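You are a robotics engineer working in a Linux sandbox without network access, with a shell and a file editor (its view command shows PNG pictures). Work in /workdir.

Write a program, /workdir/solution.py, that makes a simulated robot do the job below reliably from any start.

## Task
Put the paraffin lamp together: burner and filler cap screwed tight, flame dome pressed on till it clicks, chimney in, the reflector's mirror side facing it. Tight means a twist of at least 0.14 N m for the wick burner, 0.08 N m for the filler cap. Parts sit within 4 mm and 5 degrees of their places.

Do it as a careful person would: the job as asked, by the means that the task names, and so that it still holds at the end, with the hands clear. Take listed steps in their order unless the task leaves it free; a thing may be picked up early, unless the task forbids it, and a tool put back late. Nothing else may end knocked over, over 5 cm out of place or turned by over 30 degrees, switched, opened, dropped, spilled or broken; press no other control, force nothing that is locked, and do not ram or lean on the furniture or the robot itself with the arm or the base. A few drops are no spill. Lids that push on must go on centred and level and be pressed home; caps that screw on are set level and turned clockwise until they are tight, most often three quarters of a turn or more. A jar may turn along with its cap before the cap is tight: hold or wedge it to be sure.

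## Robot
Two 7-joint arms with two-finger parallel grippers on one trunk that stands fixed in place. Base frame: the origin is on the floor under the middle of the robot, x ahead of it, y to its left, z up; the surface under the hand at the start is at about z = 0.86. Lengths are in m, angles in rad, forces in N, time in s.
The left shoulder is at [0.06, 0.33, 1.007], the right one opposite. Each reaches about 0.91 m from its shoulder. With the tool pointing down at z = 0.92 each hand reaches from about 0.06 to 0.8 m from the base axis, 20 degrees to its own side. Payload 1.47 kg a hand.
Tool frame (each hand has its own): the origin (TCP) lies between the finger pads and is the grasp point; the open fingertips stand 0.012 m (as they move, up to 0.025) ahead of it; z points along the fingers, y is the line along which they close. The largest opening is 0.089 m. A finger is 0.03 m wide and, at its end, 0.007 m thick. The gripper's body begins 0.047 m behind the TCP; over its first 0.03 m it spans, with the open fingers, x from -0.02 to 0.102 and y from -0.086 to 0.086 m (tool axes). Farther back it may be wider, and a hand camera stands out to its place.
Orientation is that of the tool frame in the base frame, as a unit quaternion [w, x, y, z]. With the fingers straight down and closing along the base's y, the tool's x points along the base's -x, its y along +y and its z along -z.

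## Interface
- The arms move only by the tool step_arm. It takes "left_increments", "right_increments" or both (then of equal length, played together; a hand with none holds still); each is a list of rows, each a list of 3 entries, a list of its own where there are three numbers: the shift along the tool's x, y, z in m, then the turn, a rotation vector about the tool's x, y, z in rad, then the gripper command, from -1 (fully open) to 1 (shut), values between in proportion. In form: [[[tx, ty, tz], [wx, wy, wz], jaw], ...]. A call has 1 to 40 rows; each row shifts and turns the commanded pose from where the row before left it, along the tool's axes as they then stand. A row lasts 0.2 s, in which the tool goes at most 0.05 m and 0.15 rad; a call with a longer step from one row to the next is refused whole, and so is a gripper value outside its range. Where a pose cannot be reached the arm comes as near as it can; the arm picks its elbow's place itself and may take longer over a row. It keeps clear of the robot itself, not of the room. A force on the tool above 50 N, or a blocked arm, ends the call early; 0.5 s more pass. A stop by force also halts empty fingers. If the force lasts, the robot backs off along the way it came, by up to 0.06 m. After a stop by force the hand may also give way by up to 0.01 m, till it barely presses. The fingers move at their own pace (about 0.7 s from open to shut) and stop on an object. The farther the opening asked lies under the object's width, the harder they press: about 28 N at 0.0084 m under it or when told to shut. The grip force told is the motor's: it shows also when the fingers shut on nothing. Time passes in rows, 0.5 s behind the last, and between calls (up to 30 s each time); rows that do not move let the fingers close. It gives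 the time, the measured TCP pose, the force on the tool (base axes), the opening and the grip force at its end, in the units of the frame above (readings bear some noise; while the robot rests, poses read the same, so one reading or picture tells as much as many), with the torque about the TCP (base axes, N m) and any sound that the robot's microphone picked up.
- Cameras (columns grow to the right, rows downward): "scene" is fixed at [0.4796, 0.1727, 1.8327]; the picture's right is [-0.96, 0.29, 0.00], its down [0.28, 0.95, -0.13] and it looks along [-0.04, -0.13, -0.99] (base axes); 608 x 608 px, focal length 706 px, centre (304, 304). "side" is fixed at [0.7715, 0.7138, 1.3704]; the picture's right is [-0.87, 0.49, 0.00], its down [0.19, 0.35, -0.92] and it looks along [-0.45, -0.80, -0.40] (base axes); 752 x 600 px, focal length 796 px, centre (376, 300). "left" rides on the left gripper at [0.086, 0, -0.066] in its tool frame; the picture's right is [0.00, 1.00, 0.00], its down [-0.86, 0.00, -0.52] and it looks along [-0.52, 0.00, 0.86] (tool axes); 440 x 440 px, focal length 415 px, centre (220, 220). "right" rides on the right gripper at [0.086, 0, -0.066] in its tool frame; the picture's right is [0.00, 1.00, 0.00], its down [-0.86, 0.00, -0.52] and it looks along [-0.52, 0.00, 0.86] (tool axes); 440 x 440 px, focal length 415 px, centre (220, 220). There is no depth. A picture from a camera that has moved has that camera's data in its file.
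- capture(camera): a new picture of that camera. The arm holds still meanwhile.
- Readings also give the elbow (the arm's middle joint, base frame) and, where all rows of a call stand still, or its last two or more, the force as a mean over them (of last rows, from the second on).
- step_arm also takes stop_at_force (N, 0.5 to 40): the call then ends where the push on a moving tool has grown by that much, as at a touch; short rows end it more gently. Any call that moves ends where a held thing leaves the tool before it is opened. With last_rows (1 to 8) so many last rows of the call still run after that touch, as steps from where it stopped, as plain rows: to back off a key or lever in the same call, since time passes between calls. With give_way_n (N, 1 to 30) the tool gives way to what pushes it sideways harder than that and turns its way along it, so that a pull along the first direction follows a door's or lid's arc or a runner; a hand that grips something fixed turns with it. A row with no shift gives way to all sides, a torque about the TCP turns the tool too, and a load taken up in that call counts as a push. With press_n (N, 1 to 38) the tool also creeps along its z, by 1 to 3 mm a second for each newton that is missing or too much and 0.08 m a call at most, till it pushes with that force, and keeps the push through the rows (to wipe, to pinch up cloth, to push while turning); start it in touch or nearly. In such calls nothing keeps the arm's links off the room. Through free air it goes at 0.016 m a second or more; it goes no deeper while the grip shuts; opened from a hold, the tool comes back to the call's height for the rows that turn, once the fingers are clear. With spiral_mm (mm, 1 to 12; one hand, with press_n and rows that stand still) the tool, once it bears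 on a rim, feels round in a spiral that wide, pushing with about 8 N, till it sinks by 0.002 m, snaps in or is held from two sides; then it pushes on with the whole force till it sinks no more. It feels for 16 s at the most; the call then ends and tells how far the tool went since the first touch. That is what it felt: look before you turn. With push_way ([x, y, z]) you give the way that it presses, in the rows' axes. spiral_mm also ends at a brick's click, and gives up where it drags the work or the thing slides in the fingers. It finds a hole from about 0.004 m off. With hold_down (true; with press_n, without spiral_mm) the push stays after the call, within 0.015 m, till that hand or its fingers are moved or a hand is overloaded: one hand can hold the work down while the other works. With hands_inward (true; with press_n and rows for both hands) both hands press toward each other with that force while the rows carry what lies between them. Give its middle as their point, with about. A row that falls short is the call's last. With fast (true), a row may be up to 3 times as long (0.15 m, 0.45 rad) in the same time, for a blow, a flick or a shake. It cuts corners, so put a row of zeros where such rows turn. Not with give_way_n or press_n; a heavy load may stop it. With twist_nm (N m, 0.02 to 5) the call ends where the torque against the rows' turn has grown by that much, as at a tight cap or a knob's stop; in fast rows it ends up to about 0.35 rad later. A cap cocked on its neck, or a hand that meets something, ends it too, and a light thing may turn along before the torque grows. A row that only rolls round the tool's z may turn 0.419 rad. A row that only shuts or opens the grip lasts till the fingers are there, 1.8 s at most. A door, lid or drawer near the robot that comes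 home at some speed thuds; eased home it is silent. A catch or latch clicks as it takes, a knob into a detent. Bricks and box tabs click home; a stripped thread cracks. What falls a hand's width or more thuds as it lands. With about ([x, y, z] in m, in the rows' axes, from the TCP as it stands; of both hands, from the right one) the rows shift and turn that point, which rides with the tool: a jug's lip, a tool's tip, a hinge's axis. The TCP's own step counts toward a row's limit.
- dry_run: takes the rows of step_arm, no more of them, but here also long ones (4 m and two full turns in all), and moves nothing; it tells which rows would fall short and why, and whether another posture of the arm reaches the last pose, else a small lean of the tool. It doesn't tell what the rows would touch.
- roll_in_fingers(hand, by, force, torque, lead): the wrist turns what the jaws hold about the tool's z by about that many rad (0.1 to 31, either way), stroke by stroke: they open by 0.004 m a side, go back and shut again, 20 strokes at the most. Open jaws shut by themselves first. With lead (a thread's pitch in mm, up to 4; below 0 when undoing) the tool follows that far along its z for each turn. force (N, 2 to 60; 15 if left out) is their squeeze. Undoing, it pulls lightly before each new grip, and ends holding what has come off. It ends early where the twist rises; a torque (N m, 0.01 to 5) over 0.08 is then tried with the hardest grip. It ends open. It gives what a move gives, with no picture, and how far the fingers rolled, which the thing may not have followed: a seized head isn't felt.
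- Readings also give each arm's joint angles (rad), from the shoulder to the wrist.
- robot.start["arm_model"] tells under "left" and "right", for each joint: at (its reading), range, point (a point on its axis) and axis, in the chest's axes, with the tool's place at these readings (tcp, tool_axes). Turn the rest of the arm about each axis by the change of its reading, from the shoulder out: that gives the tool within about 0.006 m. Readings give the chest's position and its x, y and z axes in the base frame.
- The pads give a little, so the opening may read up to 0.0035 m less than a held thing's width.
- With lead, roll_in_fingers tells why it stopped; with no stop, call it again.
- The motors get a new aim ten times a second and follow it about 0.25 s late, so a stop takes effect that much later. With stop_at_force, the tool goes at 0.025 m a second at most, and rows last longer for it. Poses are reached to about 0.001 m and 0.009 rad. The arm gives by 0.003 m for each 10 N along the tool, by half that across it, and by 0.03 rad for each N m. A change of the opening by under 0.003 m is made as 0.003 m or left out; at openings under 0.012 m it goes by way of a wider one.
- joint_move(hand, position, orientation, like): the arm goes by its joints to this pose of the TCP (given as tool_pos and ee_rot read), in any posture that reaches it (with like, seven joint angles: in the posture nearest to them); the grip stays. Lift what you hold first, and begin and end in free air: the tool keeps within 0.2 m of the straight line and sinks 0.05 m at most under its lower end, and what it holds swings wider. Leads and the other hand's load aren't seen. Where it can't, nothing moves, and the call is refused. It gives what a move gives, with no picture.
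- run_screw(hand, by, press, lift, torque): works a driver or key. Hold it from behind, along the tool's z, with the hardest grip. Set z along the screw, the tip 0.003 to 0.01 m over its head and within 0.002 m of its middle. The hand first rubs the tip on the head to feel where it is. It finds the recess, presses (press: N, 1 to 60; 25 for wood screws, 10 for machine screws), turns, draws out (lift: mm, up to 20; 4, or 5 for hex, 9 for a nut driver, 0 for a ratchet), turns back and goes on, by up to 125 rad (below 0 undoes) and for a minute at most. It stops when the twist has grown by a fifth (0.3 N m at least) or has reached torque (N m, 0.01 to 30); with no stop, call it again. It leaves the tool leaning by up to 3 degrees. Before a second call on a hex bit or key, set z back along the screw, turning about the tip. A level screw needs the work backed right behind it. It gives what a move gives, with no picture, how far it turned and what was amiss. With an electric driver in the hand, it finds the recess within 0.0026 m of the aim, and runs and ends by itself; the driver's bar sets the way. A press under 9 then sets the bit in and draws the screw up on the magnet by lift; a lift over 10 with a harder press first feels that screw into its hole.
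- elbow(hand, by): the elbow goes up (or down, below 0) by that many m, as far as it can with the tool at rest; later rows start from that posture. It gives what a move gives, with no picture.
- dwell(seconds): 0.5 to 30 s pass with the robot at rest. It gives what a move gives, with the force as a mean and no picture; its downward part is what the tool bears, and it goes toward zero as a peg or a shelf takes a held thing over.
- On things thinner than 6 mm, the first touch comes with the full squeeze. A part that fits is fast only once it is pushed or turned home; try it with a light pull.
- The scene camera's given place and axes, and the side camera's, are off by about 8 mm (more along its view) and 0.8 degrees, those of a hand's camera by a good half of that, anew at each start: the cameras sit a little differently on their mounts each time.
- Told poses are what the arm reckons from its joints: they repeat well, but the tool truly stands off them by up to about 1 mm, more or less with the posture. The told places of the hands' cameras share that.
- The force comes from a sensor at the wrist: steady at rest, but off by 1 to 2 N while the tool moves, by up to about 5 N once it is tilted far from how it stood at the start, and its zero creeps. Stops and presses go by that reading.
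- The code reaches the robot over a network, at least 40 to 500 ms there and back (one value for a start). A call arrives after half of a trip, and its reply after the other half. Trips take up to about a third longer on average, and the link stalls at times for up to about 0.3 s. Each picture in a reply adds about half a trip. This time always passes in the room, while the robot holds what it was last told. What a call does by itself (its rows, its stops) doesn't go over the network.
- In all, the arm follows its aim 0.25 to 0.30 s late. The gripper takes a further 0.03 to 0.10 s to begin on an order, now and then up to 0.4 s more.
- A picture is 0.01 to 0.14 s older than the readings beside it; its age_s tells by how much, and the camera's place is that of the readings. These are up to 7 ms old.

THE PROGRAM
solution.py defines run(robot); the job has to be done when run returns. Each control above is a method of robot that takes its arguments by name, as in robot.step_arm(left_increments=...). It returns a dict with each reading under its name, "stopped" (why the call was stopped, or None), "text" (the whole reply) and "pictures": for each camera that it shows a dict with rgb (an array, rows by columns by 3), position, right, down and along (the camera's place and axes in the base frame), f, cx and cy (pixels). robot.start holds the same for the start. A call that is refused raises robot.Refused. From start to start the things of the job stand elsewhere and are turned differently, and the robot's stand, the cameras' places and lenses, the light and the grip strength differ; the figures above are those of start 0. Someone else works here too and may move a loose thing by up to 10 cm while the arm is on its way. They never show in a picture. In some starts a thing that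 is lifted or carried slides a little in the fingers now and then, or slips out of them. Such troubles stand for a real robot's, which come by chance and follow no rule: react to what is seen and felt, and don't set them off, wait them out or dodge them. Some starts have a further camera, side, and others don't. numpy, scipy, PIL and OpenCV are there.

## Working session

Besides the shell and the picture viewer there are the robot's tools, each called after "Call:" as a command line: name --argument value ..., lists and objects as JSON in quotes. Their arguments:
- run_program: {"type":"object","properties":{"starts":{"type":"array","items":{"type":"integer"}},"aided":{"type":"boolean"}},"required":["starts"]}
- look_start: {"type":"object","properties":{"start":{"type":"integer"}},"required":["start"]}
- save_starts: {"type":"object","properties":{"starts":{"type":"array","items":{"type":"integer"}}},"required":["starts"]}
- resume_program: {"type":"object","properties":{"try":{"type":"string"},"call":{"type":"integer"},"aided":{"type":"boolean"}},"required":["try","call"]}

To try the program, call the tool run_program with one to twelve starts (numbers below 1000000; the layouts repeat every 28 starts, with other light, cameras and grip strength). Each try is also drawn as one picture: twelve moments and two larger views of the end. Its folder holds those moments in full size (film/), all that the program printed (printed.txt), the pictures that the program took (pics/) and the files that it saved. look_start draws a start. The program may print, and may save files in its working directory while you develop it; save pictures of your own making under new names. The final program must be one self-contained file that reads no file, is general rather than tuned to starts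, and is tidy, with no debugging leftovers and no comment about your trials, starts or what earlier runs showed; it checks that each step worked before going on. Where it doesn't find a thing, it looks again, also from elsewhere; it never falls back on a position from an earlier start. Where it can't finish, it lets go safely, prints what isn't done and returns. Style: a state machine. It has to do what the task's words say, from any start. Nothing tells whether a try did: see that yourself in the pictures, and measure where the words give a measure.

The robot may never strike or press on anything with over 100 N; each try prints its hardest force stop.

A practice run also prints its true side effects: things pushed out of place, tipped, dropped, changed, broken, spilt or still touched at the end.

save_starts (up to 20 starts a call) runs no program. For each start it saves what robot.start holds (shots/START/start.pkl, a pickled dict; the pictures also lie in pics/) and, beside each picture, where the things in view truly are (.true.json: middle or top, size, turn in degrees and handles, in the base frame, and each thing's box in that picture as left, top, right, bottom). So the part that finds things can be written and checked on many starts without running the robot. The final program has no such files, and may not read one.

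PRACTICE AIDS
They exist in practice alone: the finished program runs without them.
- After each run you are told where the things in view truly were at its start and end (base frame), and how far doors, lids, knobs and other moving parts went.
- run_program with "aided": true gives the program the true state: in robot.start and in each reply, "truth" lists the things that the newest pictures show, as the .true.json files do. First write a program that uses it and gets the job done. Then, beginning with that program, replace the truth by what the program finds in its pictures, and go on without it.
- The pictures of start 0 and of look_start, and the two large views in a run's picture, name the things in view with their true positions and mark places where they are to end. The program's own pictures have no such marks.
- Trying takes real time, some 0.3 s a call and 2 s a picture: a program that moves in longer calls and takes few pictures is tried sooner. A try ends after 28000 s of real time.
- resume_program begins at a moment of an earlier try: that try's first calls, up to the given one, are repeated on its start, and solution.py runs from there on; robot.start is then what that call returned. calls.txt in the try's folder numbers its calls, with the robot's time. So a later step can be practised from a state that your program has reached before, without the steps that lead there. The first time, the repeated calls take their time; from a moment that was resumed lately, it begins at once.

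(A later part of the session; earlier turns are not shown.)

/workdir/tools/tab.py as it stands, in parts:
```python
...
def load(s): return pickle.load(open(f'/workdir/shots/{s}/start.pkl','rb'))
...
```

```bash
cd /workdir; ls; ls runs work tools; cat work/lib0.py; cat work/kin0.py
```

```text
pics
runs
shots
solution.py
start0
tools
work
runs:
003_start21
004_start6
005_start2
006_start2
007_start6
008_start6
009_start6
010_start27
010_start6

tools:
mont.py
showlog.py
tab.py

work:
exp0.py
exp1.py
g1.py
g2.py
geo0.py
kin0.py
lib0.py
m.png
scene0.png
scene1.png
scene2.png
scene3.png
scene4.png
t.py
x6.pkl
x6b.pkl
import numpy as np, pickle, time
from scipy.spatial.transform import Rotation as Rot
def q2R(q): return Rot.from_quat([q[1],q[2],q[3],q[0]]).as_matrix()
def R2q(R):
    x,y,z,w=Rot.from_matrix(R).as_quat(); return [float(w),float(x),float(y),float(z)]
def Rz(a): return Rot.from_rotvec([0,0,a]).as_matrix()
def Ry(a): return Rot.from_rotvec([0,a,0]).as_matrix()
def Rx(a): return Rot.from_rotvec([a,0,0]).as_matrix()
DOWN=np.diag([-1.,1,-1])
CAMP=np.array([0.086,0,-0.066]); CAMA=np.array([-0.5176,0,0.8556])
class A:
    def __init__(s,robot):
        s.r=robot; s.last=robot.start; s.jaw={'left':-1,'right':-1}; s.log=[]
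    def pose(s,h): return np.array(s.last[h+'_tool_pos']),q2R(s.last[h+'_ee_rot'])
    def note(s,o,tag):
        s.last=o
        print(tag,'t',o['time_s'],'stopped',o['stopped'],'pics',list(o.get('pictures',{})))
        return o
    def rows(s,h,p,R,ds=0.04,da=0.13):
        p0,R0=s.pose(h)
        w=Rot.from_matrix(R0.T@R).as_rotvec()
        n=int(max(1,np.ceil(np.linalg.norm(p-p0)/ds),np.ceil(np.linalg.norm(w)/da)))
        rows=[]
        for i in range(n):
            Ri=R0@Rot.from_rotvec(w*i/n).as_matrix()
            rows.append([(Ri.T@(p-p0)/n).tolist(),(w/n).tolist(),s.jaw[h]])
        return rows
    def go(s,h,p,R,ds=0.04,da=0.13,**k):
        rows=s.rows(h,np.array(p),R,ds,da)
        for i in range(0,len(rows),40):
            o=s.note(s.r.step_arm(**{h+'_increments':rows[i:i+40]},**k),'go '+h)
            if o['stopped']: break
        p1,R1=s.pose(h)
        print('   err',np.round((p1-p)*1000,1),np.round(Rot.from_matrix(R1.T@R).as_rotvec(),4),o[h+'_joint angles'],'F',o[h+'_wrist_force'])
        return o
    def grip(s,h,j):
        s.jaw[h]=j
        o=s.note(s.r.step_arm(**{h+'_increments':[[[0,0,0],[0,0,0],j]]}),'grip')
        print('   w',o[h+'_gripper_width'],o[h+'_gripper_force']); return o
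    def cap(s,c,tag=''):
        o=s.r.capture(camera=c)
        s.log.append(dict(tag=tag,cam=c,pic=o['pictures'][c],truth=o.get('truth'),read={k:v for k,v in s.last.items() if k not in('pictures','truth')})); return o
    def look(s,h,t,d,R,tag=''):
        p=np.array(t)-R@CAMA*d-R@CAMP
        s.go(h,p,R); return s.cap(h,tag)
    def save(s,n='log.pkl'): pickle.dump(s.log,open(n,'wb'))
class Kin:
    def __init__(s,model,chest):
        s.q0=np.array(model['at']); s.lo,s.hi=np.array(model['range']).T
        s.p=np.array(model['point'])+chest; s.a=np.array(model['axis']); s.a/=np.linalg.norm(s.a,axis=1)[:,None]
        s.tcp=np.array(model['tcp'])+chest
        u,_,v=np.linalg.svd(np.array(model['tool_axes']).T); s.R0=u@v
        s.K=np.array([[[0,-z,y],[z,0,-x],[-y,x,0]] for x,y,z in s.a]); s.K2=s.K@s.K
    def fk(s,q):
        q=np.atleast_2d(q); d=q-s.q0; n=len(q)
        R=np.broadcast_to(np.eye(3),(n,3,3)); t=np.zeros((n,3)); P=np.empty((n,7,3)); A=np.empty((n,7,3))
        for i in range(7):
            P[:,i]=R@s.p[i]+t; A[:,i]=R@s.a[i]
            R=R@(np.eye(3)+np.sin(d[:,i,None,None])*s.K[i]+(1-np.cos(d[:,i,None,None]))*s.K2[i])
            t=P[:,i]-R@s.p[i]
        return R@s.tcp+t,R@s.R0,P,A
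    def ik(s,p,R,q,it=60,m=0.12):
        q=np.array(np.atleast_2d(q),float)
        for _ in range(it):
            pp,RR,P,A=s.fk(q)
            e=np.hstack([p-pp,0.3*Rot.from_matrix(R@RR.transpose(0,2,1)).as_rotvec()])
            J=np.concatenate([np.cross(A,pp[:,None]-P),0.3*A],2).transpose(0,2,1)
            dq=(J.transpose(0,2,1)@np.linalg.solve(J@J.transpose(0,2,1)+2e-4*np.eye(6),e[...,None]))[...,0]
            dq*=np.minimum(1,0.5/(np.abs(dq).max(1)+1e-9))[:,None]
            q=np.clip(q+dq,s.lo+m,s.hi-m)
        return q,np.linalg.norm(e,axis=1)
class B(A):
    def __init__(s,robot):
        super().__init__(robot)
        s.kin={h:Kin(robot.start['arm_model'][h],np.array(robot.start['chest position'])) for h in('left','right')}
    def q(s,h): return np.array(s.last[h+'_joint angles'])
    def solve(s,h,p,R):
        k=s.kin[h]; rng=np.random.default_rng(0)
        seeds=np.vstack([s.q(h),s.q(h)+rng.normal(0,0.8,(40,7)),rng.uniform(k.lo,k.hi,(80,7))])
        q,e=k.ik(np.array(p),R,seeds); q=q[e<1e-3]
        if not len(q): return None
        P=k.fk(q)[2]
        c=np.linalg.norm(q-s.q(h),axis=1)*0.1-3*P[:,3,2]+2*(np.abs(q)>2.75).any(1)
        return q[c.argmin()]
    def jm(s,h,p,R):
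        q=s.solve(h,p,R)
        if q is None: print('NO IK',p); return None
        try: o=s.note(s.r.joint_move(hand=h,position=list(map(float,p)),orientation=R2q(R),like=q.tolist()),'jm')
        except s.r.Refused as e: print('REFUSED',e); return None
        p1,R1=s.pose(h)
        print('   err',np.round((p1-p)*1000,1),np.round(Rot.from_matrix(R1.T@R).as_rotvec(),4),'dq',np.round(s.q(h)-q,3),'q',s.q(h))
        return o
    def jlook(s,h,t,d,R,tag=''):
        p=np.array(t)-R@CAMA*d-R@CAMP
        if s.jm(h,p,R): return s.cap(h,tag)
def toolR(z,x):
    z=np.array(z,float); z/=np.linalg.norm(z); x=np.array(x,float); x-=z*(x@z); x/=np.linalg.norm(x)
    return np.column_stack([x,np.cross(z,x),z])
def camR(along,up=(0,0,1)):
    "tool orientation whose camera looks along the given way with tool +x towards up"
    return toolR(along,up)@Ry(0.544)
```

```bash
cd /workdir; cat work/geo0.py; cat work/exp1.py; cat tools/*.py
```

```text
import numpy as np, cv2, pickle, sys
from scipy.spatial.transform import Rotation as Rot
from scipy.optimize import least_squares
sys.path.insert(0,'/workdir/tools')
from mont import mont
class V:
    def __init__(s,pic):
        s.rgb=pic['rgb']; s.C0=np.array(pic['position']); u,_,v=np.linalg.svd(np.array([pic['right'],pic['down'],pic['along']])); s.R0=u@v
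        s.f=pic['f']; s.c=np.array([pic['cx'],pic['cy']])-0.5
        im=s.rgb.astype(np.float32)@np.array([[.33,.8,.4],[.33,-.8,.4],[.33,0,-.8]],np.float32)
        s.im=cv2.GaussianBlur(im,(0,0),0.7); s.set(np.zeros(6))
    def set(s,k):
        s.C=s.C0+s.R0.T@k[:3]; s.R=Rot.from_rotvec(k[3:]).as_matrix().T@s.R0
    def proj(s,P):
        d=(P-s.C)@s.R.T; return s.c+s.f*d[...,:2]/d[...,2:]
    def ray(s,uv): return np.r_[(np.array(uv)-s.c)/s.f,1]@s.R
    def measure(s,P,T,reach):
        uv=s.proj(P); t=s.proj(P+1e-4*T)-uv; t/=np.linalg.norm(t,axis=1)[:,None]+1e-12; n=t[:,::-1]*[1,-1]
        k=np.arange(-reach-1,reach+1.01,0.5); pr=0
        for o in(-1.2,0,1.2):
            g=(uv[:,None]+k[None,:,None]*n[:,None]+o*t[:,None]).astype(np.float32)
            pr=pr+cv2.remap(s.im,g[...,0],g[...,1],cv2.INTER_LINEAR,borderMode=cv2.BORDER_REPLICATE)/3
        G=np.linalg.norm(pr[:,2:]-pr[:,:-2],axis=2); k=k[1:-1]
        pk=(G[:,1:-1]>=G[:,2:])&(G[:,1:-1]>G[:,:-2])
        sc=pk*np.sqrt(G[:,1:-1])*np.exp(-0.5*(k[1:-1]/(0.6*reach))**2); j=sc.argmax(1)+1; i=np.arange(len(P))
        a,b,c=G[i,j-1],G[i,j],G[i,j+1]; off=k[j]+0.25*(a-c)/np.minimum(a-2*b+c,-1e-6)
        w=(sc.max(1)>0)*b*b/(b*b+25)*((uv>3)&(uv<s.rgb.shape[0]-4)).all(1)
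        return uv+n*np.clip(off,-reach,reach)[:,None],n,w
def frame(a):
    a=a/np.linalg.norm(a); x=np.cross([0,1,0] if abs(a[1])<.9 else [1,0,0],a); x/=np.linalg.norm(x); return np.column_stack([x,np.cross(a,x),a])
def hidden(prof,P,C):
    res=0.00025; pr=np.array(prof); W=int(pr[:,0].max()/res)+3; H=int(pr[:,1].max()/res)+3
    m=np.zeros((H,W),np.uint8); cv2.fillPoly(m,[np.round(pr/res).astype(np.int32)],1)
    m=cv2.erode(np.hstack([m[:,::-1],m]),np.ones((3,3),np.uint8),borderValue=0)[:,W:]
    d=C-P; d/=np.linalg.norm(d,axis=1)[:,None]
    X=P[:,None]+d[:,None]*np.arange(0.0008,0.2,0.0005)[None,:,None]
    r=np.round(np.hypot(X[...,0],X[...,1])/res).astype(int); z=np.round(X[...,2]/res).astype(int)
    ok=(r<W)&(z>=0)&(z<H)
    return (ok&(m[np.clip(z,0,H-1),np.clip(r,0,W-1)]>0)).any(1)
def contour(prof,rings,sides,C,n=60):
    prof=np.array(prof); a=np.arange(n)*2*np.pi/n; P=[];T=[]
    for i in rings:
        r,z=prof[i]; P.append(np.c_[r*np.cos(a),r*np.sin(a),np.full(n,z)]); T.append(np.c_[-np.sin(a),np.cos(a),0*a])
    for i in sides:
        (r0,z0),(r1,z1)=prof[i],prof[i+1]; k=(r1-r0)/(z1-z0)
        c=np.clip((r0+k*(C[2]-z0))/np.hypot(C[0],C[1]),-1,1); s=np.linspace(.1,.9,10)
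        for sg in(-1,1):
            ph=np.arctan2(C[1],C[0])+sg*np.arccos(c); A=np.array([r0*np.cos(ph),r0*np.sin(ph),z0]); B=np.array([r1*np.cos(ph),r1*np.sin(ph),z1])
            P.append(A+s[:,None]*(B-A)); T.append(np.tile((B-A)/np.linalg.norm(B-A),(10,1)))
    return np.vstack(P),np.vstack(T)
def bundle(views,parts,x,sig,reaches=(8,6,4,3,2,2),fingers=True):
    "parts: list of (fn(x,C,mask)->P,T,vis, view indices); x: dict of params incl. cam0..cam5"
    names=[k for k in x if sig.get(k,0)>0]; x0=dict(x); x=dict(x)
    cam=lambda x,v:np.array([x[f'{getattr(v,"cam","cam")}{i}'] for i in range(6)])
    for reach in reaches:
        M=[]
        for fn,ids in parts:
            for i in ids:
                v=views[i]; v.set(cam(x,v)); P,T,vis=fn(x,v.C,True)
                if vis.sum()<3: continue
                t,n,w=v.measure(P[vis],T[vis],reach)
                dark=cv2.dilate(((v.rgb.max(2)<60)&(np.arange(v.rgb.shape[0])[:,None]>290)).astype(np.uint8),np.ones((7,7),np.uint8))
                ti=np.clip(t.round().astype(int),0,439); 
                if fingers: w=w*(dark[ti[:,1],ti[:,0]]==0)
                M.append((fn,v,vis,t,n,w))
        def res(p):
            y=dict(x); y.update({k:x0[k]+a*sig[k] for k,a in zip(names,p)}); out=[]
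            for fn,v,vis,t,n,w in M:
                v.set(cam(y,v)); out.append(np.sqrt(w)*((v.proj(fn(y,v.C,False)[0][vis])-t)*n).sum(1))
            return np.r_[np.concatenate(out),0.3*p]
        r=least_squares(res,[(x[k]-x0[k])/sig[k] for k in names],loss='cauchy',f_scale=reach/4,max_nfev=8)
        x.update({k:x0[k]+a*sig[k] for k,a in zip(names,r.x)})
        print(reach,'med',np.median(np.abs(r.fun[r.fun!=0])).round(3))
    for v in views: v.set(cam(x,v))
    return x
def solid(posefn,proffn,rings,sides,glass=False):
    def fn(x,C,mask):
        o,a=posefn(x); F=frame(np.array(a,float)); prof=proffn(x); Cl=F.T@(C-o)
        P,T=contour(prof,rings,sides,Cl)
        return o+P@F.T,T@F.T,((~hidden(prof,P,Cl) if not glass else np.ones(len(P),bool)) if mask else None)
    return fn
def show(views,parts,x,sel,half=75,sc=4,cols=3,out='/workdir/work/m.png',raw=False):
    ims=[]
    for i,pi in sel:
        v=views[i]; c=v.proj(parts[pi][0](x,v.C,False)[0]); c=((c.min(0)+c.max(0))/2).round()
        A=np.array([[sc,0,-(c[0]-half)*sc],[0,sc,-(c[1]-half)*sc]],float)
        im=cv2.warpAffine(v.rgb,A,(2*half*sc,2*half*sc),flags=cv2.INTER_CUBIC)
        if raw: ims.append(im.copy())
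        for fn,ids in parts:
            if i in ids:
                P,T,vis=fn(x,v.C,True)
                for u in v.proj(P[vis])*sc+A[:,2]: cv2.circle(im,tuple(u.round().astype(int)),1,(0,255,255),-1)
        ims.append(im)
    mont(ims,cols,out)
class C(B):
    def __init__(s,robot):
        super().__init__(robot); s.aim={h:s.pose(h) for h in s.jaw}; s.data=[]
    def note(s,o,tag):
        s.last=o; return o
    def jm(s,h,p,R):
        o=super().jm(h,p,R)
        if o: s.aim[h]=(np.array(p,float),R)
        return o
    def rows(s,h,p,R,ds=0.04,da=0.13):
        p0,R0=s.aim[h]
        w=Rot.from_matrix(R0.T@R).as_rotvec()
        n=int(max(1,np.ceil(np.linalg.norm(p-p0)/ds),np.ceil(np.linalg.norm(w)/da)))
        return [[((R0@Rot.from_rotvec(w*i/n).as_matrix()).T@(p-p0)/n).tolist(),(w/n).tolist(),s.jaw[h]] for i in range(n)]
    def go(s,h,p,R,ds=0.04,da=0.13,v=0,**k):
        p=np.array(p,float); rows=s.rows(h,p,R,ds,da)
        for i in range(0,len(rows),40):
            s.last=o=s.r.step_arm(**{h+'_increments':rows[i:i+40]},**k)
            if o['stopped']: break
        s.aim[h]=s.pose(h) if o['stopped'] else (p,R)
        p1,R1=s.pose(h); e=(p1-s.aim[h][0])*1000
        s.data.append(dict(h=h,aim=s.aim[h],o={k:x for k,x in o.items() if k not in('pictures','truth')}))
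        extra={k:x for k,x in o.items() if not k.startswith(('left','right','chest','stop','text','truth','pictures','time'))}
        if v or o['stopped'] or np.abs(e[:2]).max()>4 or extra: print('  >',o['time_s'],(o['stopped'] or '')[-90:],np.round(p1,4),'e',e.round(1),'j7',s.q(h)[6],'F',o[h+'_wrist_force'],'T',o[h+'_wrist_torque'],o[h+'_gripper_width'],extra or '')
        return o
    def grip(s,h,j):
        s.jaw[h]=j; s.last=o=s.r.step_arm(**{h+'_increments':[[[0,0,0],[0,0,0],j]]}); return o
    def fine(s,h,p,R):
        s.go(h,p,R); s.last=s.r.dwell(seconds=0.5)
    def save(s): super().save(); pickle.dump(s.data,open('data.pkl','wb'))
def tr(a,name,c='scene'):
    for c in(c,'right','left','side'):
        for t in a.r.capture(camera=c)['truth']:
            if t['name']==name: print('   TRUTH',name,t['centre'],t['yaw'],t['tilt'],t['foot_top_z']); return t
import sys,cv2,numpy as np
sys.path.insert(0,'/workdir/tools')
from tab import *
def mont(ims,cols,out,labels=None):
    h=max(i.shape[0] for i in ims); w=max(i.shape[1] for i in ims)
    rows=(len(ims)+cols-1)//cols
    M=np.zeros((rows*h,cols*w,3),np.uint8)
    for k,i in enumerate(ims):
        i=np.ascontiguousarray(i).copy()
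        if i.ndim==2: i=np.dstack([i]*3)
        if labels: cv2.putText(i,str(labels[k]),(4,18),0,0.6,(0,255,0),2)
        M[k//cols*h:k//cols*h+i.shape[0],k%cols*w:k%cols*w+i.shape[1]]=i
    cv2.imwrite(out,M[...,::-1])
if __name__=='__main__':
    S=starts()
    for j in range(0,len(S),6):
        mont([load(s)['pictures']['scene']['rgb'] for s in S[j:j+6]],3,f'/workdir/work/scene{j//6}.png',S[j:j+6])
import sys,pickle,cv2,numpy as np
sys.path.insert(0,'/workdir/tools')
from mont import mont
L=pickle.load(open(sys.argv[1]+'/log.pkl','rb'))
idx=eval(sys.argv[2]) if len(sys.argv)>2 else range(len(L))
cols=int(sys.argv[3]) if len(sys.argv)>3 else 4
sc=float(sys.argv[4]) if len(sys.argv)>4 else 1
idx=[i for i in idx if i<len(L)]
mont([cv2.resize(L[i]['pic']['rgb'],None,fx=sc,fy=sc,interpolation=cv2.INTER_CUBIC if sc>1 else cv2.INTER_AREA) for i in idx],cols,'/workdir/work/m.png',[f"{i} {L[i]['tag']}" for i in idx])
import json,glob,os,pickle
def truth(s):
    T={}
    for f in glob.glob(f'/workdir/shots/{s}/pics/*.true.json'):
        for t in json.load(open(f))['things']:
            T.setdefault(t['name'],t)
    return T
def starts(): return sorted(int(x) for x in os.listdir('/workdir/shots') if os.path.exists(f'/workdir/shots/{x}/start.pkl'))
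def load(s): return pickle.load(open(f'/workdir/shots/{s}/start.pkl','rb'))
if __name__=='__main__':
  for n in ['lamp board','lamp tank','wick burner','filler cap','flame dome','lamp chimney','lamp reflector']:
    print(n)
    for s in starts():
        t=truth(s).get(n)
        if t: print(' ',s,t['centre'],t['size'],t['yaw'],t['tilt'],t['foot_top_z'],{k:v for k,v in t.items() if k not in('name','centre','size','yaw','tilt','foot_top_z','box')} or '')
        else: print(' ',s,None)
  for s in starts():
    d=load(s)
    print(s,[k for k in truth(s) if not any(w in k for w in['lamp','wick','filler','flame'])], list(d['pictures']), d['left_tool_pos'],d['right_tool_pos'],d['chest position'])
```

```bash
cd /workdir; python -c "
import pickle
L=pickle.load(open('runs/010_start6/log.pkl','rb'))
for i,l in enumerate(L): print(i,l['tag'],l['cam'],l['pic']['position'],[ (t['name'],t['centre'],t['tilt']) for t in l['truth'] if 'chim' in t['name'] or 'refl' in t['name']])
"; python tools/showlog.py runs/010_start6 "range(12)" 4 1
```

```text
0 lamp chimney left [0.2761 0.2371 1.133 ] [('lamp chimney', [0.458, 0.149, 0.954], 0), ('lamp reflector', [0.646, 0.13, 0.95], 2)]
1 lamp chimney left [0.3715 0.3716 1.0799] [('lamp chimney', [0.458, 0.149, 0.954], 0), ('lamp reflector', [0.646, 0.13, 0.95], 2)]
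2 lamp chimney left [0.4261 0.1792 1.251 ] [('lamp chimney', [0.458, 0.149, 0.954], 0), ('lamp reflector', [0.646, 0.13, 0.95], 2)]
3 lamp reflector left [0.464  0.2185 1.1296] [('lamp chimney', [0.458, 0.149, 0.954], 0), ('lamp reflector', [0.646, 0.13, 0.95], 2)]
4 lamp reflector left [0.5597 0.3527 1.076 ] [('lamp chimney', [0.458, 0.149, 0.954], 0), ('lamp reflector', [0.646, 0.13, 0.95], 2)]
5 lamp tank left [0.3465 0.0732 1.1525] [('lamp chimney', [0.27, 0.034, 0.886], 96), ('lamp reflector', [0.586, 0.025, 0.95], 2)]
```

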